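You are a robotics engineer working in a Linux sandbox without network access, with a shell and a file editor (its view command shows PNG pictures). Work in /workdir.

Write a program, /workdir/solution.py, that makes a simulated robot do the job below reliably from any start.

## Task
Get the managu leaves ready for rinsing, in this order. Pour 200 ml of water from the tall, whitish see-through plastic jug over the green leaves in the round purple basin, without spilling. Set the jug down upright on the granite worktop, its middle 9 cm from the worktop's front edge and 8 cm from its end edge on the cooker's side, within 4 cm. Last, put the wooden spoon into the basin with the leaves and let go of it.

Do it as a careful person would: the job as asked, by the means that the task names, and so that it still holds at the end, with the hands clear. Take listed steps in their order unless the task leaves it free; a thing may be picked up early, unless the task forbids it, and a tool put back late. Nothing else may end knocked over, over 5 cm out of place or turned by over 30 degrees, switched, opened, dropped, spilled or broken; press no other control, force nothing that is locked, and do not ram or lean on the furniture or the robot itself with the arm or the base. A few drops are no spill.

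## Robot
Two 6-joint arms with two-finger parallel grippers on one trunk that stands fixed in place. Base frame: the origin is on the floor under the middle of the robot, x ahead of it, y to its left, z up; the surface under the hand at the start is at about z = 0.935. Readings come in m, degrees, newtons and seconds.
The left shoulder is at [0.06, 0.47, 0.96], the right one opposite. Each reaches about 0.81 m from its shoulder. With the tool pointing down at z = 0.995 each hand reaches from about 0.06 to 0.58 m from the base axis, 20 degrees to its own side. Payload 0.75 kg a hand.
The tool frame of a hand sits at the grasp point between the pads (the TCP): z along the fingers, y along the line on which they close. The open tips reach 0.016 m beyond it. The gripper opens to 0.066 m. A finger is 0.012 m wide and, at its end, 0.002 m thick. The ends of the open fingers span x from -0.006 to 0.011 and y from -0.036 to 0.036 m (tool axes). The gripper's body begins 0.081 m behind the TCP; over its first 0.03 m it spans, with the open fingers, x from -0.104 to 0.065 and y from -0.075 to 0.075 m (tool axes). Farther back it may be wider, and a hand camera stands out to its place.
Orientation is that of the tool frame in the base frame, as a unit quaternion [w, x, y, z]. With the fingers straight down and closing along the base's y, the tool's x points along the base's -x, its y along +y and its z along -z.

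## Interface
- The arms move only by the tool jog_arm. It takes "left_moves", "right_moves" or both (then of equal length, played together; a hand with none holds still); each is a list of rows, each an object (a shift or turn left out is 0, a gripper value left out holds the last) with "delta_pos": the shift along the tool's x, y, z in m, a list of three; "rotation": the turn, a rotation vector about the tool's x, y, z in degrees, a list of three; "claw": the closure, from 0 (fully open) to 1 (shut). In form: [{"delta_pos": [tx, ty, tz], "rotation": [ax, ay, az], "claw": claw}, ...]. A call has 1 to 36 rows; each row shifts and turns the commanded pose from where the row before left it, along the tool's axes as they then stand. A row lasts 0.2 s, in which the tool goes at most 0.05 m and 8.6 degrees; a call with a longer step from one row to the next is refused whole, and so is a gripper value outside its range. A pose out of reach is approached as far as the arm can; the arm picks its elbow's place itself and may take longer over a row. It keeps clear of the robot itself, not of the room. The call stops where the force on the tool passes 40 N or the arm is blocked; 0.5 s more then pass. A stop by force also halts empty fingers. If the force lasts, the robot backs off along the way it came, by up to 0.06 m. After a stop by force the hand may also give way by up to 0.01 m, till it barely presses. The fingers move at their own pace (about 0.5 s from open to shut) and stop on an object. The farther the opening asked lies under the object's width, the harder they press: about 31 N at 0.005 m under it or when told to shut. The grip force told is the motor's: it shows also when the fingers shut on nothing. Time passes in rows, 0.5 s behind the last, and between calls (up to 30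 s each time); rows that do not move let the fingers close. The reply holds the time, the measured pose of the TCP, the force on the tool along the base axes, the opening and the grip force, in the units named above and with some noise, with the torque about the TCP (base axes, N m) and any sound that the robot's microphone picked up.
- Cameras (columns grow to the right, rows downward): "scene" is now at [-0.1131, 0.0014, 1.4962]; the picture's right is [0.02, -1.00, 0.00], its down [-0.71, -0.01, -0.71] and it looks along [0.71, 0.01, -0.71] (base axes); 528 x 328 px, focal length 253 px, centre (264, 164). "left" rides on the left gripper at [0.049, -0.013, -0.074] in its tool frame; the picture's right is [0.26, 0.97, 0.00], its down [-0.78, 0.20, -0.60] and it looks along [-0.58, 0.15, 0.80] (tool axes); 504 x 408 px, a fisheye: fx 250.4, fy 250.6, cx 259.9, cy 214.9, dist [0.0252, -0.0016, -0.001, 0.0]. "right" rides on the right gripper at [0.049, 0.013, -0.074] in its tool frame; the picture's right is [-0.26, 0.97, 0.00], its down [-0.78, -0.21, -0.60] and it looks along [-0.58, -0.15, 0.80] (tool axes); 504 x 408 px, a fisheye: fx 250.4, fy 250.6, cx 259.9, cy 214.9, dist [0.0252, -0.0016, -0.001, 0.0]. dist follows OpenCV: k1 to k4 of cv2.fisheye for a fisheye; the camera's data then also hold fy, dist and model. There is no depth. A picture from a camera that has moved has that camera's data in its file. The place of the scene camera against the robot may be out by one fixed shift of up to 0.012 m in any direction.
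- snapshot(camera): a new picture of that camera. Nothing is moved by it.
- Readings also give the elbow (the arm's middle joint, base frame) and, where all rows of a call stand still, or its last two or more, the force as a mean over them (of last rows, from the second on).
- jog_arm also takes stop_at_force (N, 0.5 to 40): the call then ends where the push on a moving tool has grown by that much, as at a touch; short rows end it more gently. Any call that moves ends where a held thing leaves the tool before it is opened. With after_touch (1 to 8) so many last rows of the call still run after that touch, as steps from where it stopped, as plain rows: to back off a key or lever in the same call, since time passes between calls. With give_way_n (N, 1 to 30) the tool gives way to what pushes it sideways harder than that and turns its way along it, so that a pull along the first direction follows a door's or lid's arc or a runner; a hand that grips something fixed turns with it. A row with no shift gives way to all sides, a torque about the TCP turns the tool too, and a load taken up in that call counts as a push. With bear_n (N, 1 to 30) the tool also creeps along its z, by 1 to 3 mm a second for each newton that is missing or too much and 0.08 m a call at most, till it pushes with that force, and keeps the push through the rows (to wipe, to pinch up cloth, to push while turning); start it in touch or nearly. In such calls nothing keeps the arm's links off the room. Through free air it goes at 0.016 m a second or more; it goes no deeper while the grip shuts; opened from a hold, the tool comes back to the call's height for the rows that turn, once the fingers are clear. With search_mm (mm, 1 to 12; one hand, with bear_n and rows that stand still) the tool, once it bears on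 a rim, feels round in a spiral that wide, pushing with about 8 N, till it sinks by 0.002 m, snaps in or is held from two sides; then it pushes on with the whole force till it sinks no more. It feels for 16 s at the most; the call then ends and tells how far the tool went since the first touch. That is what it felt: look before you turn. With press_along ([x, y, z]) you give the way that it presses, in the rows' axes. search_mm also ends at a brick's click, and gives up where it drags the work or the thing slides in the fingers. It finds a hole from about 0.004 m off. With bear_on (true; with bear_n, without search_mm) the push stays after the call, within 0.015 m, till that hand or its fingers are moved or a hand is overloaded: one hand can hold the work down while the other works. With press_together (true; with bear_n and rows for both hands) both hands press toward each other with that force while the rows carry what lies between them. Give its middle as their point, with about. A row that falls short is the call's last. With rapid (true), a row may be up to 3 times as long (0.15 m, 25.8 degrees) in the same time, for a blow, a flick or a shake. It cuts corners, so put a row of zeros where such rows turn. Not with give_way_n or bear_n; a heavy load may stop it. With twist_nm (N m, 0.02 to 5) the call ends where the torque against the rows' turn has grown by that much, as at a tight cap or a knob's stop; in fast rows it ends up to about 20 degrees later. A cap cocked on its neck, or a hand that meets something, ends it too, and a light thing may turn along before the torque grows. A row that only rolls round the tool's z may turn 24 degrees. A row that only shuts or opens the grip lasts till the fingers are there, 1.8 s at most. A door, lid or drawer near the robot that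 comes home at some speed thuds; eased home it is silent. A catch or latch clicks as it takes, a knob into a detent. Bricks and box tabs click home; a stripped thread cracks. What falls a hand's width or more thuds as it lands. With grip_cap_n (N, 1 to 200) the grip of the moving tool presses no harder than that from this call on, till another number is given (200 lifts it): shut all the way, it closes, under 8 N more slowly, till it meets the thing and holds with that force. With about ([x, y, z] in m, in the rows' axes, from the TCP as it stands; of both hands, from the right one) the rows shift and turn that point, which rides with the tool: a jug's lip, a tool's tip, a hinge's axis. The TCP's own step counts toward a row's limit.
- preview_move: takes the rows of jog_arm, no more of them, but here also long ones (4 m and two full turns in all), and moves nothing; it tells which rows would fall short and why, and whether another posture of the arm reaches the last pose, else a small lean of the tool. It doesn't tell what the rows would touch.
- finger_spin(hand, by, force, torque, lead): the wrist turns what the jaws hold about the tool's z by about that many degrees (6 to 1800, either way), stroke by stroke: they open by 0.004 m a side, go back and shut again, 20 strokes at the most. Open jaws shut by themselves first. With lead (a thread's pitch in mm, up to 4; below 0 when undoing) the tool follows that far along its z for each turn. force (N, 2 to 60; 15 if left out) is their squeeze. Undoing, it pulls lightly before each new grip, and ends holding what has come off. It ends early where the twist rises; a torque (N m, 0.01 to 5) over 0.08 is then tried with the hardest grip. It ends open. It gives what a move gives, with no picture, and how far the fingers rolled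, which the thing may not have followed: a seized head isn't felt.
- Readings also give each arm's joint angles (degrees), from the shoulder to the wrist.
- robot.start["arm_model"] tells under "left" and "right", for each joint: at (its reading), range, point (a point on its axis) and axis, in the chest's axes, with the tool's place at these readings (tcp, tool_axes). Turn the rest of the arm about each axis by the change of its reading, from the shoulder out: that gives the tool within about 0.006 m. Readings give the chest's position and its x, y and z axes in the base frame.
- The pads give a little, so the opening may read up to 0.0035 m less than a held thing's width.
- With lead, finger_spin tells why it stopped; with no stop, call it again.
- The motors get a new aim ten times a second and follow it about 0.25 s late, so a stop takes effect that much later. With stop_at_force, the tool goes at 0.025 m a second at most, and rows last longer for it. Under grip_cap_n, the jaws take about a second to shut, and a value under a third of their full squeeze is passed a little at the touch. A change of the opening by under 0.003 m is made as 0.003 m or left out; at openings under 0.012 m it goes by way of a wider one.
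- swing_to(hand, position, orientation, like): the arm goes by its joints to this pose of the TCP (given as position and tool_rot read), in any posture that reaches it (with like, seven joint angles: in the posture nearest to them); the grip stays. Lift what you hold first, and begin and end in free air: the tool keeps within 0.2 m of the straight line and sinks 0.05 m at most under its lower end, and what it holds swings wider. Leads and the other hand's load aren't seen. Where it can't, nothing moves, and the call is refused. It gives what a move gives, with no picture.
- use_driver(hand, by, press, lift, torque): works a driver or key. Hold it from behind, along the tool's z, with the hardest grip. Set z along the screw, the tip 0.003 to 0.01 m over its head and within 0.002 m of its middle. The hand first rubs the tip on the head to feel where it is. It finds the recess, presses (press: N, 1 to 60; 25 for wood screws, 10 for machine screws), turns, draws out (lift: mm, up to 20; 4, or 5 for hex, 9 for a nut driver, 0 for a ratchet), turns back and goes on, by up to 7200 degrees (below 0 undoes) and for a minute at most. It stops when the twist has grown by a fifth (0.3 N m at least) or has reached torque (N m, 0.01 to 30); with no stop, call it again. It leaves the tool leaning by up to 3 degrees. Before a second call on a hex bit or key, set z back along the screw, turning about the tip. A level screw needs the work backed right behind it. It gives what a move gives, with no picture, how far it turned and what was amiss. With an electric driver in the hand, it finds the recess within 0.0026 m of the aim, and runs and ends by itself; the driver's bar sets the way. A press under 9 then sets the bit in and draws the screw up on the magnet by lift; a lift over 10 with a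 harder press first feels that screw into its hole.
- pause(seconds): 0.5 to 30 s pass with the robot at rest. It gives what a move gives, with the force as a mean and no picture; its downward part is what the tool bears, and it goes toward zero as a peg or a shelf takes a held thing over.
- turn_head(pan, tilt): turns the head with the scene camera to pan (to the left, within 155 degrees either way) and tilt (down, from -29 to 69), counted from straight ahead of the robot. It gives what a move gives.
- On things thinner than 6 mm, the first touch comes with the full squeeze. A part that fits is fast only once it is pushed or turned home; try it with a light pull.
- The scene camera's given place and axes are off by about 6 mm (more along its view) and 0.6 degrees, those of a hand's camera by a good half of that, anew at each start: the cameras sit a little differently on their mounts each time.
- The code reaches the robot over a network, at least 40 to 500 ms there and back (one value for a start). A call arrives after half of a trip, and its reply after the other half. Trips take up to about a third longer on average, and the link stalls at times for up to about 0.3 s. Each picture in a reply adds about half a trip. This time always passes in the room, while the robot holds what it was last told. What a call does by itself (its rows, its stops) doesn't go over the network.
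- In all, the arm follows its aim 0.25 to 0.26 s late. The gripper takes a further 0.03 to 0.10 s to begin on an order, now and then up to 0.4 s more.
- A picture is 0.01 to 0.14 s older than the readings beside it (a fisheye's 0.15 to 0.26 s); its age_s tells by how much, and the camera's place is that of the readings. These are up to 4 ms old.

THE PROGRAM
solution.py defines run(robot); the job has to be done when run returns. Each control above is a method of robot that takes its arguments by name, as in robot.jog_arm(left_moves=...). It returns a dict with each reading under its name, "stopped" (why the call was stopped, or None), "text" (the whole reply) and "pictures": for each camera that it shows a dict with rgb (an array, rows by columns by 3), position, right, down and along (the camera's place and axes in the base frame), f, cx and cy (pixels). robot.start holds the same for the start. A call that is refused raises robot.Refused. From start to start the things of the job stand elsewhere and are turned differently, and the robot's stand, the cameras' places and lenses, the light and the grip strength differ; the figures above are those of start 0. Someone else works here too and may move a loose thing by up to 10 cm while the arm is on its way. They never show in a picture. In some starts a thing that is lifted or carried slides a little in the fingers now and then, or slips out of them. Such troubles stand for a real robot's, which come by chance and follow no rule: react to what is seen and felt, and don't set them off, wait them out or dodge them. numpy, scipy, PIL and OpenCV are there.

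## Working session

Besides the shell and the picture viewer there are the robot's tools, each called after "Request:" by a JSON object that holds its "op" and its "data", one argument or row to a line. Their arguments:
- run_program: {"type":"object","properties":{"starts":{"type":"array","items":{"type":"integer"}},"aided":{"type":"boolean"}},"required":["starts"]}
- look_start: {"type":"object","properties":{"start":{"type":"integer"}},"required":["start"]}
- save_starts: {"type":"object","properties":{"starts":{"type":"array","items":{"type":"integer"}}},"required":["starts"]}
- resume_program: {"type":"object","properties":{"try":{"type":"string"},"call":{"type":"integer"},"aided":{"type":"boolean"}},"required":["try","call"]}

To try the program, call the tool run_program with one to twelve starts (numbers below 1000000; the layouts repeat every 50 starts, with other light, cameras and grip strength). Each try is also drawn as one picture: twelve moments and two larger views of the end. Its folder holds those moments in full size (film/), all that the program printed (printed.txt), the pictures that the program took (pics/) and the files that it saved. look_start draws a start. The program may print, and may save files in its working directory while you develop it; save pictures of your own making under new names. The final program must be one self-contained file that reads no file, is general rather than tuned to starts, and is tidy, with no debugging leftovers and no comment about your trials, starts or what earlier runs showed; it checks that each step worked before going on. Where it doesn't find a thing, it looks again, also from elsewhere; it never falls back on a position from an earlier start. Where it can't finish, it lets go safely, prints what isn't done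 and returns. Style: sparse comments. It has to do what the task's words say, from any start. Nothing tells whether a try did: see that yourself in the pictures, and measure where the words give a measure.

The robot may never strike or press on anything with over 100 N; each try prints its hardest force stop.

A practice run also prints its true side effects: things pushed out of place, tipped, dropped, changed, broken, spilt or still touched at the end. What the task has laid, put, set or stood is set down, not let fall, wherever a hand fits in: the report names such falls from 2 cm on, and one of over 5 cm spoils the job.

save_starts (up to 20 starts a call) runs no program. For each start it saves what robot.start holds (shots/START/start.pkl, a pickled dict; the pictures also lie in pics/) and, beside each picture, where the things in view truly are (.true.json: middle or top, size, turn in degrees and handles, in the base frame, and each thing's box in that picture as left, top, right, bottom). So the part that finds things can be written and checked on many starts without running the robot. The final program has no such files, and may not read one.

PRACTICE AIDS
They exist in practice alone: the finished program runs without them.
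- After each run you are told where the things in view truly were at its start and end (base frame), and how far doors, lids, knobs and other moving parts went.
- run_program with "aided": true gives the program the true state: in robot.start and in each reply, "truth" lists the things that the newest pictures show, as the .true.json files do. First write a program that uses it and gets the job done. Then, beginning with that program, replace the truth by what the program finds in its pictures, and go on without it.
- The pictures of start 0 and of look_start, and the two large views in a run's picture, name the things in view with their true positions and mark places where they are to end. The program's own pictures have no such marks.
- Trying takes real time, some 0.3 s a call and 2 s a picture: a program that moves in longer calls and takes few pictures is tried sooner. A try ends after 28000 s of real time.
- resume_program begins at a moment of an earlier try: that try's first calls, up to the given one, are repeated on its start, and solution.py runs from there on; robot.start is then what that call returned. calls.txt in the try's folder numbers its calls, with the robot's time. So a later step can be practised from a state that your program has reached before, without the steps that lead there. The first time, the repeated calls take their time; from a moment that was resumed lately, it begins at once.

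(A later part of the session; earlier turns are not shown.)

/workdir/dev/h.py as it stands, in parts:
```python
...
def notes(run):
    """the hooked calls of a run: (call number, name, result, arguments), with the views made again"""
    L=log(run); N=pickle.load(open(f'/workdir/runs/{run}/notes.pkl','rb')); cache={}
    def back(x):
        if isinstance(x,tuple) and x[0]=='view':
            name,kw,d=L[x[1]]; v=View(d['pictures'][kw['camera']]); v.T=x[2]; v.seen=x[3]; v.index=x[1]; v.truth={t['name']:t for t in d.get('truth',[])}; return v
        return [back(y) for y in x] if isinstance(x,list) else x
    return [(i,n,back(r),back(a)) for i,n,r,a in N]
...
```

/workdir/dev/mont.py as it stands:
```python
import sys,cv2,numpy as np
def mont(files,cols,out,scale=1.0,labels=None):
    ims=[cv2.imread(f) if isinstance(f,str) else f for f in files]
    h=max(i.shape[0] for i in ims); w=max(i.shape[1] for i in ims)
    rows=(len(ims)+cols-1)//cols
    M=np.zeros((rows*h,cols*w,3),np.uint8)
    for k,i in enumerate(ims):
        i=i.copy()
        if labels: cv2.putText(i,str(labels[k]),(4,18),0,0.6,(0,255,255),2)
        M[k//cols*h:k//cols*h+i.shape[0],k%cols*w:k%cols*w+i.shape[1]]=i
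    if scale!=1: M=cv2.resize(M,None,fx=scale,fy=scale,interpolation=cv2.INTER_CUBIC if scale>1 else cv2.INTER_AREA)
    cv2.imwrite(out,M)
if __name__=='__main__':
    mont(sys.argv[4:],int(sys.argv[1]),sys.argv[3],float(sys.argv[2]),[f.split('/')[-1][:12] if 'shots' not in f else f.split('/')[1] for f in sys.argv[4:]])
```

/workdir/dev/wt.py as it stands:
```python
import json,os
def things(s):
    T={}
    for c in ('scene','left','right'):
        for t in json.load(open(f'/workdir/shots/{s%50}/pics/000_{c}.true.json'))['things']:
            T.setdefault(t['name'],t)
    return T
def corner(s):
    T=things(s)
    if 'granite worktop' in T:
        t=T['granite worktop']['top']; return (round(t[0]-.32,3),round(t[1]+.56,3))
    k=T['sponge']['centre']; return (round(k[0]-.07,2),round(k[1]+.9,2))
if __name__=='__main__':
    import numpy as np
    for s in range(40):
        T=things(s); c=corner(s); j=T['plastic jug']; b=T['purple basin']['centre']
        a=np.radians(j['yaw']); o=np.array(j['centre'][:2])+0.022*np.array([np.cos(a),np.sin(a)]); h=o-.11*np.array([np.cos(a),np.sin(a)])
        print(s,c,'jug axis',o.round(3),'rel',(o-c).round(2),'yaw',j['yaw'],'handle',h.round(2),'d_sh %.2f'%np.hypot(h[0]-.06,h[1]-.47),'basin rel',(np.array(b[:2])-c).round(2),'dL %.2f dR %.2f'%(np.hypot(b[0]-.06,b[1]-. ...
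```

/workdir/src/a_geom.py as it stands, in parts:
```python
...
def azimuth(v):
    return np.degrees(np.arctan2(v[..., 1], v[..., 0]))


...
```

```bash
cd /workdir; cat src/b_calib.py src/c_jug.py
```

```text
# ---------------------------------------------------------------- calibration on the granite's speckles

def speckles(view):
    """Features of the worktop: their places in plan, their rays and their descriptors."""
    step = 0.001
    xs = np.arange(-0.35, 0.4, step) + view.eye[0]
    ys = np.arange(-0.4, 0.4, step) + view.eye[1]
    flat, seen = view.plan(xs, ys)
    far = np.hypot(xs[:, None] - view.eye[0], ys - view.eye[1])
    colour = cv2.blur(flat, (15, 15)).astype(float) + 1
    plain = (colour.min(-1) > 0.68 * colour.max(-1)) & (far < 2.6 * (view.eye[2] - TOP))
    mask = cv2.erode((seen & plain).astype(np.uint8), np.ones((7, 7), np.uint8))
    keys, descriptors = cv2.SIFT_create(1500, contrastThreshold=0.025).detectAndCompute(flat[..., 1].copy(), mask)
    small = [i for i, k in enumerate(keys) if k.size < 12]
    if len(small) < 12:
        return None
    places = np.array([[xs[0] + keys[i].pt[1] * step, ys[0] + keys[i].pt[0] * step, TOP] for i in small])
    return places[:, :2], unit((places - view.eye) @ view.T[:3, :3]), descriptors[small]


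def common_rays(a, b):
    if a is None or b is None:
        return None
    pairs = np.array([[m.queryIdx, m.trainIdx] for m, n in cv2.BFMatcher().knnMatch(a[2], b[2], k=2)
                      if m.distance < 0.8 * n.distance], int).reshape(-1, 2)
    pairs = pairs[np.linalg.norm(a[0][pairs[:, 0]] - b[0][pairs[:, 1]], axis=1) < 0.09]
    if len(pairs) < 15:
        return None
    _, good = cv2.findHomography(a[0][pairs[:, 0]], b[0][pairs[:, 1]], cv2.RANSAC, 0.0012)
    if good is None or good.sum() < 15:
        return None
    pairs = pairs[good.ravel() > 0]
    pairs = pairs[np.argsort(a[0][pairs[:, 0]].sum(1))][::1 + len(pairs) // 40]
    return a[1][pairs[:, 0]], b[1][pairs[:, 1]]


class Calibration:
    """Joint offsets, a shift and the camera's seat, fitted so that the hand's pictures of the worktop agree."""

    SPREAD = np.array([1.0, 0.5, 0.5, 3.5, 3.5, 4.0] + [0.004] * 3 + [0.004] * 3 + [0.4] * 3)
    PLAY = np.array([0.0015] * 3 + [0.3] * 3)

    def __init__(self, side, home, camera):
        self.side = side
        self.home = inverse(side, home)
        self.mount = inv(home) @ camera
        self.x, self.expected = np.zeros(15), np.zeros(15)
        self.views, self.joints, self.features, self.play, self.matches = [], [], [], [], []

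    def shift(self, x):
        return x[6:9] + (forward(self.side, self.home) - forward(self.side, self.home + x[:6]))[:3, 3]

    def tool(self, q, x=None):
        """The true tool pose at the readings q."""
        x = self.x if x is None else x
        return shifted(forward(self.side, q + x[:6]), self.shift(x))

    def readings(self, T):
        """The joint readings at which the tool truly is at T."""
        return inverse(self.side, shifted(T, -self.shift(self.x))) - self.x[:6]

    def seat(self, x=None):
        return nudged(self.mount, (self.x if x is None else x)[9:])

    def cameras(self, x):
        T = self.tool(np.array(self.joints), x[:15]) @ self.seat(x[:15])
        play = x[15:].reshape(-1, 6)
        return pose(T[:, :3, 3] + play[:, :3], rot(play[:, 3:]) @ T[:, :3, :3])

    def place(self, view):
        view.T = self.tool(inverse(self.side, view.told @ inv(self.mount))) @ self.seat()
        return view

    def align(self, seen, known):
        """Turn and shift the whole arm, which the worktop cannot tell, so that a place is seen where it is known to be."""
        pivot = self.tool(self.home)[:3, 3]
        turn = wrap(azimuth(known - pivot) - azimuth(seen - pivot))
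        change = np.zeros(15)
        change[0], change[6:8] = SIGN[self.side] * turn, (known - pivot - rz(turn) @ (seen - pivot))[:2]
        self.x, self.expected = self.x + change, self.expected + change

    def add(self, view):
        """Take a picture into the fit; tells whether it shares speckles with an earlier one."""
        self.place(view)
        features = speckles(view)
        found = [(i, len(self.views), common_rays(other, features)) for i, other in enumerate(self.features)]
        found = sorted((m for m in found if m[2] is not None), key=lambda m: -len(m[2][0]))[:5]
        self.views.append(view)
        self.joints.append(inverse(self.side, view.told @ inv(self.mount)))
        self.features.append(features)
        self.play.append(np.zeros(6))
        self.matches += found
        if found:
            self.solve()
        return bool(found)

    def solve(self):
        first, second = (np.concatenate([[m[k]] * len(m[2][0]) for m in self.matches]) for k in (0, 1))
        rays_a, rays_b = (np.concatenate([m[2][k] for m in self.matches]) for k in (0, 1))
        spread = np.concatenate([self.SPREAD] + [self.PLAY] * len(self.views))

        def misfit(u):
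            T = self.cameras(u * spread)
            d = np.einsum("nij,nj->ni", T[first, :3, :3], rays_a)
            spot = T[first, :3, 3] + d * (TOP - T[first, 2:3, 3]) / d[:, 2:]
            return (unit(spot - T[second, :3, 3]) - np.einsum("nij,nj->ni", T[second, :3, :3], rays_b)) / 0.002

        u = np.concatenate([self.x] + self.play) / spread
        prior = np.concatenate([self.expected, np.zeros(6 * len(self.views))]) / spread
        for tolerance in (30, 8, 3, 1.5, 1.5):
            r = misfit(u)
            weight = np.repeat(1 / (1 + (r ** 2).sum(1) / tolerance ** 2), 3)
            J = np.array([(misfit(u + 1e-3 * e) - r).ravel() / 1e-3 for e in np.eye(len(u))])
            u = u - np.linalg.solve((J * weight) @ J.T + np.eye(len(u)), (J * weight) @ r.ravel() + u - prior)
        x = u * spread
        self.x, self.play = x[:15], list(x[15:].reshape(-1, 6))
        for view, T in zip(self.views, self.cameras(x)):
            view.T = T


# ---------------------------------------------------------------- fitting shapes to edges

class Edges:
    """Points on a model's edges with their tangents and the way to the darker side."""

    def __init__(self, points, tangents, outward, keep=slice(None)):
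        self.points, self.tangents, self.outward = (np.broadcast_to(a, points.shape)[keep] for a in (points, tangents, outward))

    def __add__(self, other):
        return Edges(*(np.concatenate([getattr(self, k), getattr(other, k)]) for k in ("points", "tangents", "outward")))

    def pixels(self, view, T):
        px = view.project(apply(T, self.points))
        along = unit(view.project(apply(T, self.points + 1e-3 * self.tangents)) - px)
        across = along[..., ::-1] * [1, -1]
        out = view.project(apply(T, self.points + 1e-3 * self.outward)) - px
        return px, across * np.sign(np.sum(across * out, -1, keepdims=True))


def edge_score(view, image, px, across, cap):
    """How well a picture falls off across these edge points, each counting for 1 at most."""
    fall = view.sample(image, px - 1.5 * across) - view.sample(image, px + 1.5 * across)
    return (np.tanh(fall / cap) * view.inside(px)).sum(-1)


def find_edges(view, image, px, across, reach):
    """Offsets to the steepest fall near each edge point, and its height; in a colour image any change counts."""
    steps = np.arange(-reach - 2, reach + 2.01, 0.5)
    along = across[:, None, ::-1] * [1, -1]
    line = px[:, None] + steps[:, None] * across[:, None]
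    profile = np.mean([view.sample(image, line + a * along) for a in (-1.2, 0, 1.2)], 0)
    fall = -gaussian_filter1d(profile, 1.2, axis=1, order=1, mode="nearest") * 6
    if image.ndim == 3:
        fall = np.sqrt(np.mean(fall ** 2, -1))
    k = 2 + np.argmax((fall * np.exp(-0.5 * (steps / reach) ** 2))[:, 2:-2], 1)
    rows = np.arange(len(k))
    before, peak, after = fall[rows, k - 1], fall[rows, k], fall[rows, k + 1]
    offset = steps[k] + 0.5 * np.clip(0.5 * (before - after) / np.minimum(before - 2 * peak + after, -1e-6), -1, 1)
    return offset, np.maximum(peak, 0) * view.inside(px)


def fit_edges(model, x, spread, reaches):
    """Fit x so that the edges of model(x) lie on the pictures' edges.

    model(x) lists (view, image, full contrast, edges, function of x that gives the edges' places).
    Returns x and, for each entry, the share of its points in sight that found their edge."""
    prior = x = np.array(x, float)
    for reach in reaches:
        terms, counts = [], []
        for view, image, contrast, edges, places in model(x):
            px, across = edges.pixels(view, np.eye(4))
            offset, fall = find_edges(view, image, px, across, reach)
            terms.append((view, places, px + offset[:, None] * across, across, np.clip(fall / contrast - 0.2, 0, 1)))
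            counts.append(max(view.inside(px).sum(), 0.7 * len(px), 12))

        def misfit(y):
            return np.concatenate([((v.project(places(y)) - goal) * across).sum(1) for v, places, goal, across, _ in terms])

        strength = np.concatenate([t[4] for t in terms])
        for tolerance in (0.5 * reach, 0.25 * reach):
            r = misfit(x)
            weight = strength / (1 + (r / max(tolerance, 0.6)) ** 2) / 0.7 ** 2
            J = np.array([(misfit(x + 1e-3 * e) - r) / 1e-3 for e in np.diag(spread)])
            x = x - spread * np.linalg.solve((J * weight) @ J.T + np.eye(len(x)), (J * weight) @ r + (x - prior) / spread)
    hits = np.split((np.abs(misfit(x)) < 1.2) & (strength > 0.2), np.cumsum([len(t[4]) for t in terms])[:-1])
    return x, [h.sum() / count for h, count in zip(hits, counts)]


def rigid(view, image, contrast, edges, placing, x):
    """An entry for fit_edges: edges that move with the pose placing(x)."""
    T = placing(x)
    now = Edges(apply(T, edges.points), edges.tangents @ T[:3, :3].T, edges.outward @ T[:3, :3].T)
    return view, image, contrast, now, lambda y: apply(placing(y), edges.points)


# ---------------------------------------------------------------- the jug: origin under its axis, x toward the spout

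JUG_HEIGHT, JUG_FOOT, JUG_FLARE, JUG_WALL, JUG_FLOOR = 0.210, 0.0521, 0.0455, 0.002, 0.003
SPOUT, SPOUT_WIDTH, SPOUT_ROOT, SHORE_DROP = 0.0155, 17.7, 0.188, 0.0105
LIP = np.array([0.0772, 0.0, JUG_HEIGHT])
JUG_MIDDLE = np.array([-0.012, 0.0, 0.0])
HANDLE = np.array([[-0.1005, 0.05], [-0.1018, 0.11], [-0.103, 0.165], [-0.099, 0.179], [-0.087, 0.186], [-0.066, 0.186]])
HANDLE_HALF = np.array([0.0045, 0.0105])


def jug_radius(z):
    return JUG_FOOT + JUG_FLARE * z


def rim_points(angles):
    return ring(jug_radius(JUG_HEIGHT) + SPOUT * np.exp(-(wrap(angles) / SPOUT_WIDTH) ** 2), JUG_HEIGHT, angles)


def body_edges(eye, spout=True):
    """The jug's outline as seen from eye, in the jug's frame."""
    def facing(angles):
        return heading(angles) @ eye - jug_radius(eye[2])

    a = np.arange(-180.0, 180.0, 5.0)
    rim = rim_points(a) if spout else ring(jug_radius(JUG_HEIGHT), JUG_HEIGHT, a)
    tangents = unit(np.roll(rim, -1, 0) - np.roll(rim, 1, 0))
    edges = Edges(rim, tangents, heading(a), (facing(a) < 0) == (eye[2] > JUG_HEIGHT))
    a = np.arange(0.0, 360.0, 8.0)
    edges += Edges(ring(JUG_FOOT - 0.0012, 0.002, a), heading(a + 90), heading(a), facing(a) > 0.03)
    reach = np.hypot(*eye[:2])
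    if reach > jug_radius(eye[2]) + 0.01:
        for side in (-1, 1):
            angle = azimuth(eye) + side * np.degrees(np.arccos(jug_radius(eye[2]) / reach))
            z = np.arange(0.012, 0.16 if spout and abs(wrap(angle)) < 35 else 0.2, 0.008)
            edges += Edges(ring(jug_radius(z), z, angle), UP + JUG_FLARE * heading(angle), heading(angle))
    return edges


def off_body(eye, points, gap=0.004):
    """Whether the lines of sight through these points miss the jug's body."""
    line = eye + np.linspace(0.3, 2.0, 70)[:, None, None] * (points - eye)
    within = (line[..., 2] > -gap) & (line[..., 2] < JUG_HEIGHT + gap)
    return ~np.any(within & (np.hypot(line[..., 0], line[..., 1]) < jug_radius(line[..., 2]) + gap), 0)


def handle_line(count):
    length = np.concatenate([[0], np.cumsum(np.linalg.norm(np.diff(HANDLE, axis=0), axis=1))])
    s = np.linspace(0, length[-1], count)
    return np.stack([np.interp(s, length, HANDLE[:, 0]), 0 * s, np.interp(s, length, HANDLE[:, 1])], -1)


def handle_edges(eye):
    line = handle_line(24)
    tangents = unit(np.gradient(line, axis=0))
    thin, wide = np.cross(tangents, [0, 1, 0]), np.array([0.0, 1.0, 0.0])
    across = unit(np.cross(tangents, line - eye))
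    corner = thin * HANDLE_HALF[0] * np.tanh(3 * (across * thin).sum(1, keepdims=True))
    corner += wide * HANDLE_HALF[1] * np.tanh(3 * across[:, 1:2])
    left, right = (Edges(line + s * corner, tangents, s * across, off_body(eye, line + s * corner)) for s in (1, -1))
    return left + right


def jug_edges(eye):
    return body_edges(eye) + handle_edges(eye)


def round_edges(eye):
    return body_edges(eye, spout=False)


def standing(x):
    return pose([x[0], x[1], TOP], rz(x[2]))


def water_volume(T, level):
    """Millilitres in the jug at pose T when the surface is at that height."""
    dz = 0.0005
    z = np.arange(JUG_FLOOR + dz / 2, JUG_HEIGHT, dz)
    r = jug_radius(z) - JUG_WALL
    u = np.clip((T[2, 3] + z * T[2, 2] - level) / (r * max(np.hypot(T[2, 0], T[2, 1]), 1e-3)), -1, 1)
    return 1e6 * dz * np.sum(r * r * (np.arccos(u) - u * np.sqrt(1 - u * u)))


def water_level(T, volume):
    levels = T[2, 3] + np.linspace(-0.06, 0.14, 101)
    volumes = np.array([water_volume(T, level) for level in levels])
    return np.interp(volume, volumes + 1e-6 * np.arange(len(levels)), levels)


def fit_standing(views, T, outline=jug_edges):
    """Place and turn of the jug on the worktop, and the share of its outline that was seen."""
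    def placing(y):
        return nudged(standing(y), [0, 0, y[3], y[4], y[5], 0])

    def model(y):
        return [rigid(v, v.white, 30, outline(apply(inv(placing(y)), v.eye)), placing, y) for v in views]

    x, shares = fit_edges(model, [*T[:2, 3], azimuth(T[:3, 0]), 0, 0, 0], np.array([0.02, 0.02, 10, 0.001, 0.2, 0.2]), (6, 4, 3, 2))
    return placing(x), shares


def fit_held(view, T):
    """The pose of the jug in the air, from its outline, and the share of that which was seen."""
    def placing(y):
        return T @ pose(UP * 0.15) @ nudged(np.eye(4), y) @ pose(-UP * 0.15)

    def model(y):
        return [rigid(view, view.soft, 25, body_edges(apply(inv(placing(y)), view.eye)), placing, y)]

    x, shares = fit_edges(model, np.zeros(6), np.repeat([0.004, 1.5], 3), (8, 5, 3, 2, 2))
    return placing(x), shares[0]


def find_held(view, T):
    """Poses at which the jug may hang by its handle, about at T, each with the share of its outline that shows."""
    yield fit_held(view, T)
    hinge = pose([-0.106, 0, 0.16])
    changes = grid(np.arange(-0.008, 0.009, 0.004), [0], np.arange(-0.024, 0.009, 0.004), [0], range(-6, 13, 3), range(-21, 22, 3))
    jugs = T @ hinge @ pose(changes[:, :3], rz(changes[:, 5]) @ ry(changes[:, 4])) @ inv(hinge)
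    px, across = body_edges(apply(inv(T), view.eye)).pixels(view, jugs)
    score = edge_score(view, view.white, px, across * leeway(view, T[:3, 3]), 20)
    yield from sorted((fit_held(view, jugs[k]) for k in np.argsort(-score)[:36:6]), key=lambda fit: -fit[1])


def capacity(T):
    """The millilitres that the jug keeps at this pose; the water leaves it at the root of the spout."""
    return water_volume(T, apply(T, ring(jug_radius(SPOUT_ROOT) - JUG_WALL, SPOUT_ROOT, np.arange(-30, 31, 5.0)))[:, 2].min())


def tilt_to_keep(volume):
    tilts = np.arange(88.0, 40.0, -1.5)
    return np.interp(volume, [capacity(pose(np.zeros(3), ry(tilt))) for tilt in tilts], tilts)


def shoreline(T, level):
    """Where the water's surface meets the floor and the wall of the tilted jug, in its frame: left, right, chord."""
    up, depth = T[2, :3], level - T[2, 3]
    slope = np.hypot(*up[:2])
    tip = (depth + (JUG_FOOT - JUG_WALL) * slope) / max(up[2] - JUG_FLARE * slope, 1e-3)
    z = JUG_FLOOR + (np.clip(tip, 0.02, 0.15) - JUG_FLOOR) * np.sin(np.linspace(0, 1.5, 28))
    r = jug_radius(z) - JUG_WALL
    half = np.degrees(np.arccos(np.clip((up[2] * z - depth) / (r * slope), -0.995, 0.9995)))
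    left, right = (ring(r, z, azimuth(-up) + side * half) for side in (1, -1))
    return left, right, np.linspace(left[0], right[0], 16)


def shore_points(T, level):
    return np.concatenate([line[2:-1] for line in shoreline(T, level)])


def water_edges(T, level):
    tangents = unit(np.concatenate([np.gradient(line, axis=0)[2:-1] for line in shoreline(T, level)])) @ T[:3, :3].T
    points = apply(T, shore_points(T, level))
    across = np.cross(tangents, UP)
    return Edges(points, tangents, across * np.sign(np.sum(across * (points - points.mean(0)), 1, keepdims=True)))


def read_water(view, T, volumes):
    """The tilted jug's pose and the millilitres in it, from a picture into its mouth, and how much of both showed."""
    levels = [water_level(T, volume) - SHORE_DROP * T[2, 2] for volume in volumes]
    level = max(levels, key=lambda h: edge_score(view, view.tint, *water_edges(T, h).pixels(view, np.eye(4)), 25))

    def placing(y):
        return T @ pose(LIP * [0, 0, 1]) @ nudged(np.eye(4), y) @ pose(-LIP * [0, 0, 1])

    def plumbed(y):
        return pose(apply(placing(y), UP * 0.1), rot([*y[6:8], 0]) @ placing(y)[:3, :3]) @ pose(-UP * 0.1)

    def model(y):
        return [rigid(view, view.soft, 25, body_edges(apply(inv(placing(y)), view.eye)), placing, y),
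                (view, view.tint, 15, water_edges(placing(y), y[8]), lambda z: apply(placing(z), shore_points(plumbed(z), z[8])))]

    x, shares = fit_edges(model, [0] * 8 + [level], np.array([0.005] * 3 + [2.0] * 3 + [0.5] * 2 + [0.01]), (5, 3, 2, 2))
    return placing(x), water_volume(plumbed(x), x[8] + SHORE_DROP * T[2, 2]), min(shares[0] + 0.1, shares[1])
```

```bash
cd /workdir; cat dev/h.py dev/rec.py dev/hooks.py dev/x_spoon.py dev/x_drop.py dev/tl.py dev/spf.py dev/sub.py
```

```text
import glob,pickle,sys,json,time
sys.path.insert(0,'/workdir/dev')
exec(''.join(open(f).read() for f in sorted(glob.glob('/workdir/src/[a-y]_*.py'))))
from mont import mont
from wt import things,corner
np.set_printoptions(precision=4,suppress=True,linewidth=170)
def start(s): return pickle.load(open(f'/workdir/shots/{s}/start.pkl','rb'))
def tool_of(d,side):
    q=d[side+'_tool_rot']; return pose(d[side+'_position'],Rotation.from_quat([*q[1:],q[0]]).as_matrix())
def calib(d,side): return Calibration(side,tool_of(d,side),View(d['pictures'][side]).told)
def loadview(f):
    d=json.load(open(f[:-4]+'.json')); d['rgb']=cv2.imread(f)[...,::-1].copy(); return View(d)
def truejug(t):
    if isinstance(t,int): t=things(t)['plastic jug']
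    return np.array([*(np.array(t['centre'])+.0166*heading(t['yaw']))[:2],t['yaw']])
def show(v,pts,z=2,half=110,at=None):
    px=[v.project(p) for p in pts]; c=np.concatenate(px).mean(0) if at is None else at
    A=np.array([[z,0,-(c[0]-half)*z],[0,z,-(c[1]-half)*z]],float)
    a=cv2.warpAffine(np.ascontiguousarray(v.rgb[...,::-1]),A,(int(2*half*z),)*2,flags=cv2.INTER_CUBIC)
    for p,col in zip(px,[(0,0,255),(255,0,0),(0,200,0),(0,200,200)]*9):
        for u in np.nan_to_num(p)*z+A[:,2]: cv2.circle(a,(int(u[0]*16),int(u[1]*16)),14,col,-1,cv2.LINE_AA,4)
    return a
def log(run): return pickle.load(open(f'/workdir/runs/{run}/log.pkl','rb'))
class Fake: pass
def rebuild(run,upto=10**9,calibrating=None):
    """arms and views from a log; calibrating: set of call numbers, default first 5 right and 6 left"""
    L=log(run); r=Fake(); r.start=L[0][2]; room=Room(); A={s:Arm(r,s,room) for s in ('left','right')}; A['left'].partner=A['right']; A['right'].partner=A['left']; V={}; n={'left':0,'right':0}
    for i,(name,kw,d) in enumerate(L[:upto+1]):
        if name in('jog_arm','pause'):
            for a in A.values(): a.note(d)
        if name=='snapshot':
            c=kw['camera']; v=View(d['pictures'][c]); v.truth={t['name']:t for t in d.get('truth',[])}; v.cam=c; v.tools={s:a.q for s,a in A.items()}
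            if c!='scene':
                A[c].hooded(v); n[c]+=1
                if (i in calibrating if calibrating else n[c]<=(5 if c=='right' else 6)): A[c].calibration.add(v)
            V[i]=v
    return A,V,L
def jugpose(t):
    return pose(t['centre'],rz(t['yaw'])@ry(t['tilt']))@pose([.0166,0,-.106])
def notes(run):
    """the hooked calls of a run: (call number, name, result, arguments), with the views made again"""
    L=log(run); N=pickle.load(open(f'/workdir/runs/{run}/notes.pkl','rb')); cache={}
    def back(x):
        if isinstance(x,tuple) and x[0]=='view':
            name,kw,d=L[x[1]]; v=View(d['pictures'][kw['camera']]); v.T=x[2]; v.seen=x[3]; v.index=x[1]; v.truth={t['name']:t for t in d.get('truth',[])}; return v
        return [back(y) for y in x] if isinstance(x,list) else x
    return [(i,n,back(r),back(a)) for i,n,r,a in N]
exec(open('/workdir/dev/standing.py').read())


# ======== dev only
import pickle, time, traceback
np.set_printoptions(precision=3, suppress=True, linewidth=200)
class Rec:
    def __init__(s, robot):
        s.r=robot; s.start=robot.start; s.Refused=robot.Refused; s.log=[('start',{},robot.start)]; s.clock=0; s.truth={}; s.see(robot.start)
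    def see(s,d):
        s.clock=d.get('clock',s.clock)
        for t in d.get('truth',[]) or []: s.truth[t['name']]=t
        if d.get('stopped'): say('STOPPED',d['stopped'])
        for k in d:
            if 'sound' in k or 'hear' in k or 'out of reach' in k: say('NOTE',k,d[k])
    def __getattr__(s,name):
        def f(**kw):
            d=getattr(s.r,name)(**kw); s.log.append((name,kw,d)); s.see(d); return d
        return f
REC=None
NOTES=[]
def say(*a):
    print('[%d %.0f]'%(len(REC.log)-1,REC.clock) if REC else '',*[('%.3f'%x if isinstance(x,float) else x) for x in a],flush=True)
def jp(T):
    return None if T is None else '(%.4f %.4f %.4f y%.1f t%.1f)'%(*T[:3,3],azimuth(T[:3,0]) if T[2,2]>.7 else azimuth(T[:3,2]),tilt_of(T))
def tj():
    t=REC.truth.get('plastic jug')
    if not t: return ''
    if t['tilt']<10: return 'true(%.3f %.3f %.3f y%d t%d)'%(*(np.array(t['centre'])+.0166*heading(t['yaw']))[:2],t['foot_top_z'][0],t['yaw'],t['tilt'])
    return 'true(y%d t%d)'%(t['yaw'],t['tilt'])
def plain(x):
    if isinstance(x,View): return ('view',x.index if hasattr(x,'index') else None,x.T.copy(),x.seen)
    if isinstance(x,(list,tuple)): return [plain(y) for y in x]
    return x if isinstance(x,(np.ndarray,float,int,str,np.number)) else None
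def keep(name,r,a): NOTES.append((len(REC.log)-1,name,plain(r),plain(a)))
_vi=View.__init__
def _vinit(s,d):
    _vi(s,d); s.index=len(REC.log)-1
View.__init__=_vinit
def hook(name,show,cls=None):
    f=getattr(cls,name) if cls else globals()[name]
    def g(*a,**k):
        r=f(*a,**k)
        keep(name,r,a)
        m=show(r,*a)
        if m is not None: say(name,m)
        return r
    setattr(cls,name,g) if cls else globals().__setitem__(name,g)
exec(HOOKS)
_run=run
def run(robot):
    global REC
    REC=Rec(robot); t0=time.process_time()
    try: _run(REC)
    except Exception: traceback.print_exc(limit=-4); print(traceback.format_exc().splitlines()[-1])
    finally:
        say('end cpu',time.process_time()-t0)
        if type(robot).__name__!='Replay': pickle.dump(REC.log,open('log.pkl','wb')); pickle.dump(NOTES,open('notes.pkl','wb'))
exec(STANDING)
QUIET=lambda r,*a:None
def _fj(r,views,near):
    if r[0] is None: return 'None'
    try: w=read_standing_water([v for v in views if evidence(v,r[0],round_edges)>0],r[0])
    except Exception: w=None
    return f'{jp(r[0])} need{r[1]} {tj()} water {w and round(w)}' if r[1]==0 or abs(wrap(azimuth(r[0][:3,0])-REC.truth.get('plastic jug',{}).get('yaw',0)))>5 else None
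hook('find_jug',_fj)
hook('find_corner',QUIET)
hook('find_basin',lambda r,v:'None' if r is None and v.dist is None else None)
def _fs(r,views,c):
    t=REC.truth.get('wooden spoon')
    if len(views)==1: return None
    if r is None or t is None: return 'None' if r is None else None
    d=rz(-t['yaw'])@(r[:3,3]-t['centre'])
    if np.abs(d).max()>.006 or not lies_flat(r): return '%s off %s tilt %d'%(jp(r),(d*1e3).round(),t['tilt'])
hook('find_spoon',_fs)
hook('fit_standing',QUIET)
hook('fit_held',QUIET)
hook('read_water',lambda r,*a:f'low share {r[2]:.2f} V {r[1]:.0f}' if r[2]<=.68 else None)
WL=[]
hook('see_water',lambda r,j,*a:WL.append('%.1f:%.0f'%(tilt_of(j.held),r)),Job)
hook('see_held',lambda r,j:None if r else f'not seen {jp(j.held)}',Job)
hook('tip_back',lambda r,j:(f'full {j.full and round(j.full)} poured {j.poured:.0f} '+' '.join(WL),WL.clear())[0],Job)
hook('wood_in_basin',lambda r,*a:f'{r*1e4:.1f} cm2' if r else None)
hook('plan_turn',lambda r,*a:f'{r[0]:.2f} {jp(r[2][-1]) if r[0] else None}')
hook('plan_carry',lambda r,*a:f'{r[0]:.2f} top {r[1][:,2,3].max()-TOP:.2f} roll {np.degrees(np.abs(r[1][:,2,1]).max()):.0f}' if r[0]<.7 or np.abs(r[1][:,2,1]).max()>.07 else None)
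def gs(g): return '(a%.2f l%d r%d f%d)'%(g[0,3]+.016*g[0,2],round(np.degrees(np.arcsin(g[0,2]))),round(np.degrees(np.arcsin(g[1,2]))),g[0,0]>0)
hook('plan_spoon',lambda r,*a:f'{None if r[0] is None else gs(r[0])} {jp(r[1])}')
hook('take_spoon',QUIET,Job)
hook('lay_spoon',lambda r,j,s:f'b{azimuth(s[:3,0]):.0f} roll {np.degrees(np.arcsin(s[2,1]/.94)):.0f}',Job)
hook('look_round',lambda r,j:f'corner {j.room.corner[:2]} L {j.left.calibration.x[3:6].round()} R {j.right.calibration.x[[0,3,4,5]].round()}',Job)

Job.pour=lambda s:s.left.travel(s.left.home)
Job.place_jug=lambda s:None

_lay=Job.lay_spoon; DROPS=[]
def _lay2(s,spoon):
    if DROPS or lies_flat(spoon): return _lay(s,spoon)
    DROPS.append(1); f=np.random.default_rng(int(1e4*s.room.basin[0])).integers(24,34)
    ease,path=plan_spoon_way(s.right,s.room,s.right.tool@inv(s.spoon_grip),shifted(spoon,LIFT),s.spoon_grip)
    s.right.follow(path[:f],step=.018,turn=5); s.right.grip(.02); say('test drop at',f); raise Trouble('test')
Job.lay_spoon=_lay2
exec(open('/workdir/dev/h.py').read())
run,a,b=sys.argv[1],int(sys.argv[2]),int(sys.argv[3]); side=sys.argv[4]; name=sys.argv[5] if len(sys.argv)>5 else {'left':'plastic jug','right':'wooden spoon'}[side]
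L=log(run)
for i in range(a,min(b+1,len(L))):
    n,kw,d=L[i]; t=[t for t in d.get('truth',[]) or [] if t['name']==name]
    tt='' if not t else 'true %s y%d t%d'%(np.round(t[0]['centre'],3),t[0]['yaw'],t[0].get('tilt',0))
    if n=='snapshot': print(i,'%.0f'%d.get('clock',0),'snap',kw['camera'],tt); continue
    if side+'_position' not in d: print(i,n,kw); continue
    rows=kw.get(side+'_moves'); T=tool_of(d,side)
    print(i,'%.0f'%d['clock'],n,len(rows) if rows else '-',rows[0].get('claw','') if rows else '',np.round(T[:3,3],3),'z',np.round(T[:3,2],2),'op %.4f'%d[side+'_opening'],'F',d[side+'_grasp_force'],np.round(d[side+'_ft_force']),(d.get('stopped') or '')[:60],d.get('heard',''),tt)
exec(open('/workdir/dev/h.py').read())
rng=np.random.default_rng(int(sys.argv[1])); jit=float(sys.argv[2])
def gs(g): return '(a%.2f l%d r%d f%d)'%(g[0,3]+.016*g[0,2],round(np.degrees(np.arcsin(g[0,2]))),round(np.degrees(np.arcsin(g[1,2]))),g[0,0]>0)
for s in (map(int,sys.argv[3].split(',')) if len(sys.argv)>3 else range(40)):
    r=Fake(); r.start=start(s); job=Job(r); room=job.room; T=things(s); t0=time.time(); R=job.right
    if jit: R.calibration.x[:6]=rng.normal(size=6)*Calibration.SPREAD[:6]*[0,0,0,1,1,1]
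    room.corner=np.array([*corner(s),TOP]); room.basin=np.array([*T['purple basin']['centre'][:2],TOP]); room.jug=standing([*job.goal()[:2],-80]); room.jug_doubt=0
    sp=T['wooden spoon']; room.spoon=pose([*sp['centre'][:2],TOP+SPOON_AXIS],rz(sp['yaw']))
    X,Y=np.meshgrid(PLAN_X,PLAN_Y,indexing='ij'); X=X-room.corner[0]; Y=Y-room.corner[1]
    room.free=np.maximum(np.min([np.hypot(X-a,Y-b)-.046 for a,b in ((.11,-.78),(.24,-.76),(.07,-.9),(.07,-.85),(.2,-.82),(.356,-.49),(.38,-.5),(.45,-.5),(.42,-.35),(.35,-.82),(.45,-.8))],0),0)
    msg=''
    for k in range(3):
        g,to=plan_spoon(R,room)
        if g is None: msg+=' NONE'; break
        p=picking_ease(R,room,room.spoon,g[None])[0]; msg+=' '+gs(g)+' pick %.2f'%p
        if to is None: l,e=laying_ease(R,room,g[None]); e=e[0]; msg+=' lay %.2f b%d roll%d'%(l[0],azimuth(e[:3,0]),np.degrees(np.arcsin(e[2,1]/.94)))
        else: e=to; msg+=' SHIFT y%d (%.2f %.2f)'%(azimuth(to[:3,0]),*(to-room.spoon)[:2,3])
        w,path=plan_spoon_way(R,room,shifted(room.spoon,LIFT),shifted(e,LIFT),g); msg+=' way %.2f dq%d'%(w,np.ptp(path,axis=0).max())
        if to is None: break
        room.spoon=to; msg+=' |'
    print(s,'y%d'%sp['yaw'],msg,'%.0fs'%(time.time()-t0),flush=True)
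def sub(f,a,b,n=1):
    f='/workdir/src/'+f if not f.startswith(('dev','/')) else f
    s=open(f).read(); assert s.count(a)==n,(f,a,s.count(a)); open(f,'w').write(s.replace(a,b))
def cut(f,a,b,new):
    """replace from the start of a up to (not including) b"""
    f='/workdir/src/'+f if not f.startswith(('dev','/')) else f
    s=open(f).read(); assert s.count(a)==1,(f,a,s.count(a)); i=s.index(a); j=s.index(b,i+len(a)) if b else len(s); open(f,'w').write(s[:i]+new+s[j:])
```

```bash
cd /workdir; ls runs | tail -12; ls runs/021_start21; cat runs/021_start21/printed.txt | head -40; cat runs/021_start11/printed.txt | head -40
```

```text
018_start8
019_start16
019_start2
019_start20
019_start30
019_start35
020_start16
021_start11
021_start15
021_start21
021_start6
021_start9
calls.txt
film
film.png
log.pkl
notes.pkl
pics
printed.txt
solution.py
[24 51] find_jug (0.5368 0.2622 0.9382 y-169.6 t0.1) need0 true(0.540 0.263 0.935 y-169 t0) water 299
[27 57] look_round corner [0.29 0.34] L [ 3.  2. -4.] R [-1.  2.  0. -3.]
[42 89] plan_spoon (a-0.01 l30 r0 f0) None
[58 129] test drop at 24
Setback: test.
[67 148] lay_spoon b12 roll 0
Setback: the right hand finds no place to look from.
Setback: the right hand finds no place to look from.
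Setback: the right hand finds no place to look from.
Setback: the right hand finds no place to look from.
Setback: the right hand finds no place to look from.
Setback: the right hand finds no place to look from.
Setback: the right hand finds no place to look from.
Not done: put the spoon into the basin. About 0 ml were poured.
[139 237] end cpu 41.708
[24 45] find_jug (0.4903 0.2379 0.9332 y-70.9 t0.4) need0 true(0.481 0.238 0.935 y-72 t0) water 345
[27 51] look_round corner [0.302 0.336] L [-3. -1. -1.] R [-0. -2. -1.  5.]
[42 81] find_spoon (0.4134 -0.2437 0.9410 y175.6 t0.0) off [-6. -1. -2.] tilt 0
[42 81] plan_spoon (a-0.01 l20 r0 f0) None
Setback: the spoon is not where it was.
[66 130] plan_spoon (a0.03 l-50 r-9 f1) (0.4420 -0.2375 0.9410 y165.0 t0.0)
[89 174] lay_spoon b165 roll 0
[105 195] plan_spoon (a-0.01 l20 r-13 f1) None
[121 230] NOTE heard thud
[121 230] test drop at 24
Setback: test.
[138 259] plan_spoon None None
Setback: the spoon is out of reach.
[152 301] plan_spoon None None
Setback: the spoon is out of reach.
[166 340] plan_spoon None None
Setback: the spoon is out of reach.
[180 378] plan_spoon None None
Setback: the spoon is out of reach.
[194 420] plan_spoon None None
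Setback: the spoon is out of reach.
[208 457] plan_spoon None None
Setback: the spoon is out of reach.
Not done: put the spoon into the basin. About 0 ml were poured.
[208 457] end cpu 174.066
```

View /workdir/runs/021_start21/film.png

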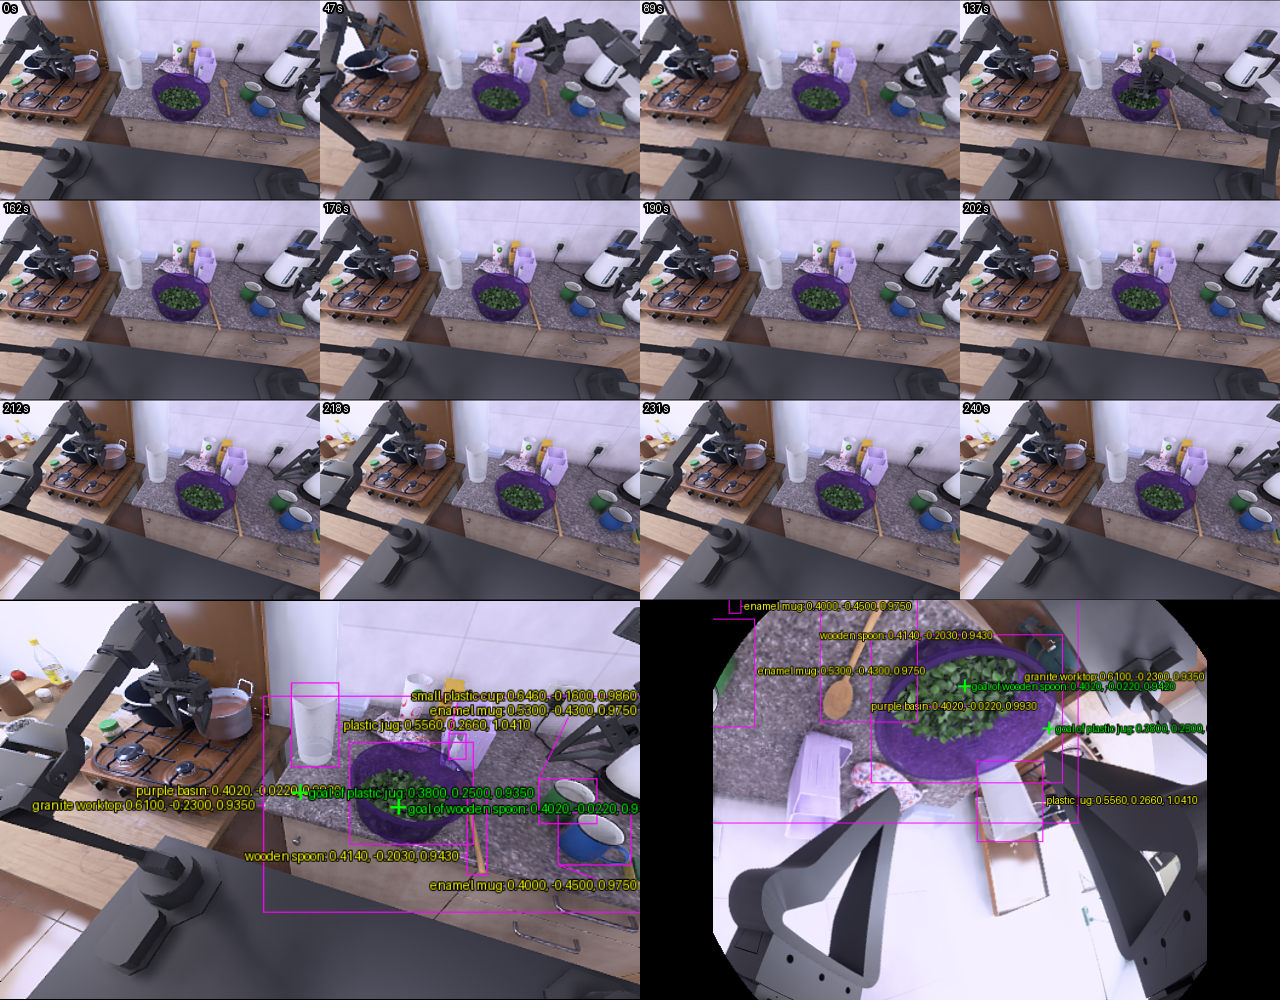

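```bash
cd /workdir; python3 dev/tl.py 021_start21 56 85 right
```

```text
56 0 snap scene true [ 0.508 -0.292  0.967] y-4 t3
57 128 jog_arm 20  [ 0.422 -0.168  1.146] z [ 0.53  0.01 -0.85] op 0.0099 F 32.7 [ -2.  -5. -11.]   true [ 0.42  -0.17   1.133] y4 t3
58 129 jog_arm 3 0.696969696969697 [ 0.422 -0.168  1.147] z [ 0.53  0.01 -0.85] op 0.0198 F 0.1 [ 1.  1. -4.]   true [ 0.414 -0.203  0.943] y7 t2
59 0 snap scene true [ 0.414 -0.203  0.943] y7 t0
60 134 jog_arm 15  [ 0.339 -0.039  1.081] z [ 0.24  0.03 -0.97] op 0.0198 F 0.0 [-14. -24. -15.]   true [ 0.414 -0.203  0.943] y7 t0
61 136 jog_arm 5  [ 0.342 -0.037  1.068] z [ 0.21  0.03 -0.98] op 0.0198 F 0.0 [-3. -3.  2.]   true [ 0.414 -0.203  0.943] y7 t0
62 137 jog_arm 1  [ 0.342 -0.038  1.063] z [ 0.2   0.02 -0.98] op 0.0198 F 0.1 [5. 9. 9.]   true [ 0.414 -0.203  0.943] y7 t0
63 0 snap scene true [ 0.414 -0.203  0.943] y7 t0
64 140 jog_arm 8  [ 0.343 -0.038  1.04 ] z [ 0.2   0.   -0.98] op 0.0198 F 0.0 [10. 15.  9.]   true [ 0.414 -0.203  0.943] y7 t0
65 141 jog_arm 3 0.6060606060606061 [ 0.343 -0.038  1.039] z [ 0.2  -0.   -0.98] op 0.0259 F 0.1 [ 9. 17. 10.]   true [ 0.414 -0.203  0.943] y7 t0
66 144 jog_arm 9  [ 0.333 -0.041  1.096] z [ 0.2   0.01 -0.98] op 0.0259 F 0.0 [-13. -26. -16.]   true [ 0.414 -0.203  0.943] y7 t0
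67 148 jog_arm 16  [ 0.305 -0.471  1.154] z [-0.01  0.01 -1.  ] op 0.0259 F 0.0 [12.  1. 10.]   true [ 0.414 -0.203  0.943] y7 t0
68 149 jog_arm 1  [ 0.3   -0.471  1.156] z [-0.01  0.01 -1.  ] op 0.0259 F 0.0 [ 9. -1.  6.]   true [ 0.414 -0.203  0.943] y7 t0
69 0 snap scene true [ 0.414 -0.203  0.943] y7 t0
70 0 snap scene true [ 0.414 -0.203  0.943] y7 t0
71 0 snap scene true [ 0.414 -0.203  0.943] y7 t0
72 0 snap scene true [ 0.414 -0.203  0.943] y7 t0
73 0 snap scene true [ 0.414 -0.203  0.943] y7 t0
74 153 jog_arm 3 0.0 [ 0.298 -0.471  1.157] z [-0.01  0.   -1.  ] op 0.0659 F 0.1 [ 1.  0. -3.]   true [ 0.414 -0.203  0.943] y7 t0
75 157 jog_arm 15  [ 0.306 -0.205  1.256] z [ 0.22  0.48 -0.85] op 0.0659 F 0.0 [ -9.  -8. -15.]   true [ 0.414 -0.203  0.943] y7 t0
76 0 snap right true [ 0.414 -0.203  0.943] y7 t0
77 0 snap scene true [ 0.414 -0.203  0.943] y7 t0
78 162 jog_arm 11  [ 0.308 -0.464  1.155] z [-0.01  0.01 -1.  ] op 0.0659 F 0.2 [12.  2. 10.]   true [ 0.414 -0.203  0.943] y7 t0
79 0 snap scene true [ 0.414 -0.203  0.943] y7 t0
80 0 snap scene true [ 0.414 -0.203  0.943] y7 t0
81 0 snap scene true [ 0.414 -0.203  0.943] y7 t0
82 0 snap scene true [ 0.414 -0.203  0.943] y7 t0
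83 0 snap scene true [ 0.414 -0.203  0.943] y7 t0
84 166 jog_arm 3 0.0 [ 0.307 -0.466  1.155] z [-0.01  0.01 -1.  ] op 0.0659 F 0.0 [9. 1. 5.]   true [ 0.414 -0.203  0.943] y7 t0
85 170 jog_arm 14  [ 0.305 -0.204  1.256] z [ 0.22  0.48 -0.85] op 0.0659 F 0.0 [ -8.  -8. -16.]   true [ 0.414 -0.203  0.943] y7 t0
```

```bash
cd /workdir; cat > /tmp/a.py <<'E'
exec(open('/workdir/dev/h.py').read())
N=notes('021_start21')
for i,n,r,a in N:
    if n=='find_spoon' and i>60 and i<100: print(i,n,len(a[0]),None if r is None else (r[:3,3],azimuth(r[:3,0])))
    if n=='wood_in_basin' and i>60 and i<100: print(i,n,r)
E
python3 /tmp/a.py; python3 dev/tl.py 021_start21 85 139 right | grep -v snap | head -30
```

```text
70 wood_in_basin 0.0
72 wood_in_basin 0.0
73 find_spoon 1 (array([ 0.9224, -0.1005,  0.941 ]), np.float64(173.94494019004313))
80 wood_in_basin 0.0
82 wood_in_basin 0.0
83 find_spoon 1 (array([ 0.9224, -0.1006,  0.941 ]), np.float64(174.0674682996607))
90 wood_in_basin 0.0
92 wood_in_basin 0.0
93 find_spoon 1 (array([ 0.9224, -0.1007,  0.941 ]), np.float64(174.05288150451793))
85 170 jog_arm 14  [ 0.305 -0.204  1.256] z [ 0.22  0.48 -0.85] op 0.0659 F 0.0 [ -8.  -8. -16.]   true [ 0.414 -0.203  0.943] y7 t0
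88 175 jog_arm 11  [ 0.309 -0.466  1.156] z [-0.    0.02 -1.  ] op 0.0659 F 0.1 [12.  1.  9.]   true [ 0.414 -0.203  0.943] y7 t0
94 179 jog_arm 3 0.0 [ 0.308 -0.467  1.155] z [-0.01  0.02 -1.  ] op 0.0659 F 0.0 [10.  0.  6.]   true [ 0.414 -0.203  0.943] y7 t0
95 183 jog_arm 14  [ 0.306 -0.206  1.255] z [ 0.22  0.48 -0.85] op 0.0659 F 0.0 [ -9.  -8. -14.]   true [ 0.414 -0.203  0.943] y7 t0
98 188 jog_arm 11  [ 0.31  -0.466  1.155] z [-0.01  0.01 -1.  ] op 0.0659 F 0.1 [13.  1.  9.]   true [ 0.414 -0.203  0.943] y7 t0
104 192 jog_arm 3 0.0 [ 0.309 -0.466  1.155] z [-0.01  0.01 -1.  ] op 0.0659 F 0.3 [10.  0.  6.]   true [ 0.414 -0.203  0.943] y7 t0
105 195 jog_arm 14  [ 0.305 -0.204  1.256] z [ 0.23  0.49 -0.84] op 0.0659 F 0.1 [ -9.  -8. -14.]   true [ 0.414 -0.203  0.943] y7 t0
108 201 jog_arm 11  [ 0.308 -0.467  1.155] z [-0.01  0.01 -1.  ] op 0.0659 F 0.1 [12.  1.  9.]   true [ 0.414 -0.203  0.943] y7 t0
114 205 turn_head -  [ 0.308 -0.468  1.154] z [-0.01  0.01 -1.  ] op 0.0659 F 0.1 [8. 2. 6.]   true [ 0.414 -0.203  0.943] y7 t0
116 207 jog_arm 3 0.0 [ 0.307 -0.468  1.154] z [-0.01  0.01 -1.  ] op 0.0659 F 0.1 [8. 1. 4.]   true [ 0.414 -0.203  0.943] y7 t0
117 211 jog_arm 14  [ 0.306 -0.206  1.257] z [ 0.23  0.48 -0.85] op 0.0659 F 0.1 [ -8.  -9. -14.]   true [ 0.414 -0.203  0.943] y7 t0
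120 216 jog_arm 11  [ 0.309 -0.465  1.155] z [-0.01  0.02 -1.  ] op 0.0659 F 0.0 [13.  0.  9.]   true [ 0.414 -0.203  0.943] y7 t0
126 221 jog_arm 3 0.0 [ 0.308 -0.465  1.155] z [-0.01  0.01 -1.  ] op 0.0659 F 0.0 [8. 1. 4.]   true [ 0.414 -0.203  0.943] y7 t0
127 224 jog_arm 14  [ 0.306 -0.204  1.257] z [ 0.23  0.49 -0.84] op 0.0659 F 0.1 [ -8.  -8. -18.]   true [ 0.414 -0.203  0.943] y7 t0
130 230 jog_arm 12  [ 0.309 -0.467  1.156] z [-0.01  0.01 -1.  ] op 0.0659 F 0.1 [12.  1.  9.]   true [ 0.414 -0.203  0.943] y7 t0
136 234 jog_arm 3 0.0 [ 0.308 -0.468  1.155] z [-0.02  0.01 -1.  ] op 0.0659 F 0.0 [8. 1. 6.]   true [ 0.414 -0.203  0.943] y7 t0
137 237 jog_arm 14  [ 0.305 -0.206  1.256] z [ 0.23  0.49 -0.84] op 0.0659 F 0.1 [ -7.  -7. -10.]   true [ 0.414 -0.203  0.943] y7 t0
```

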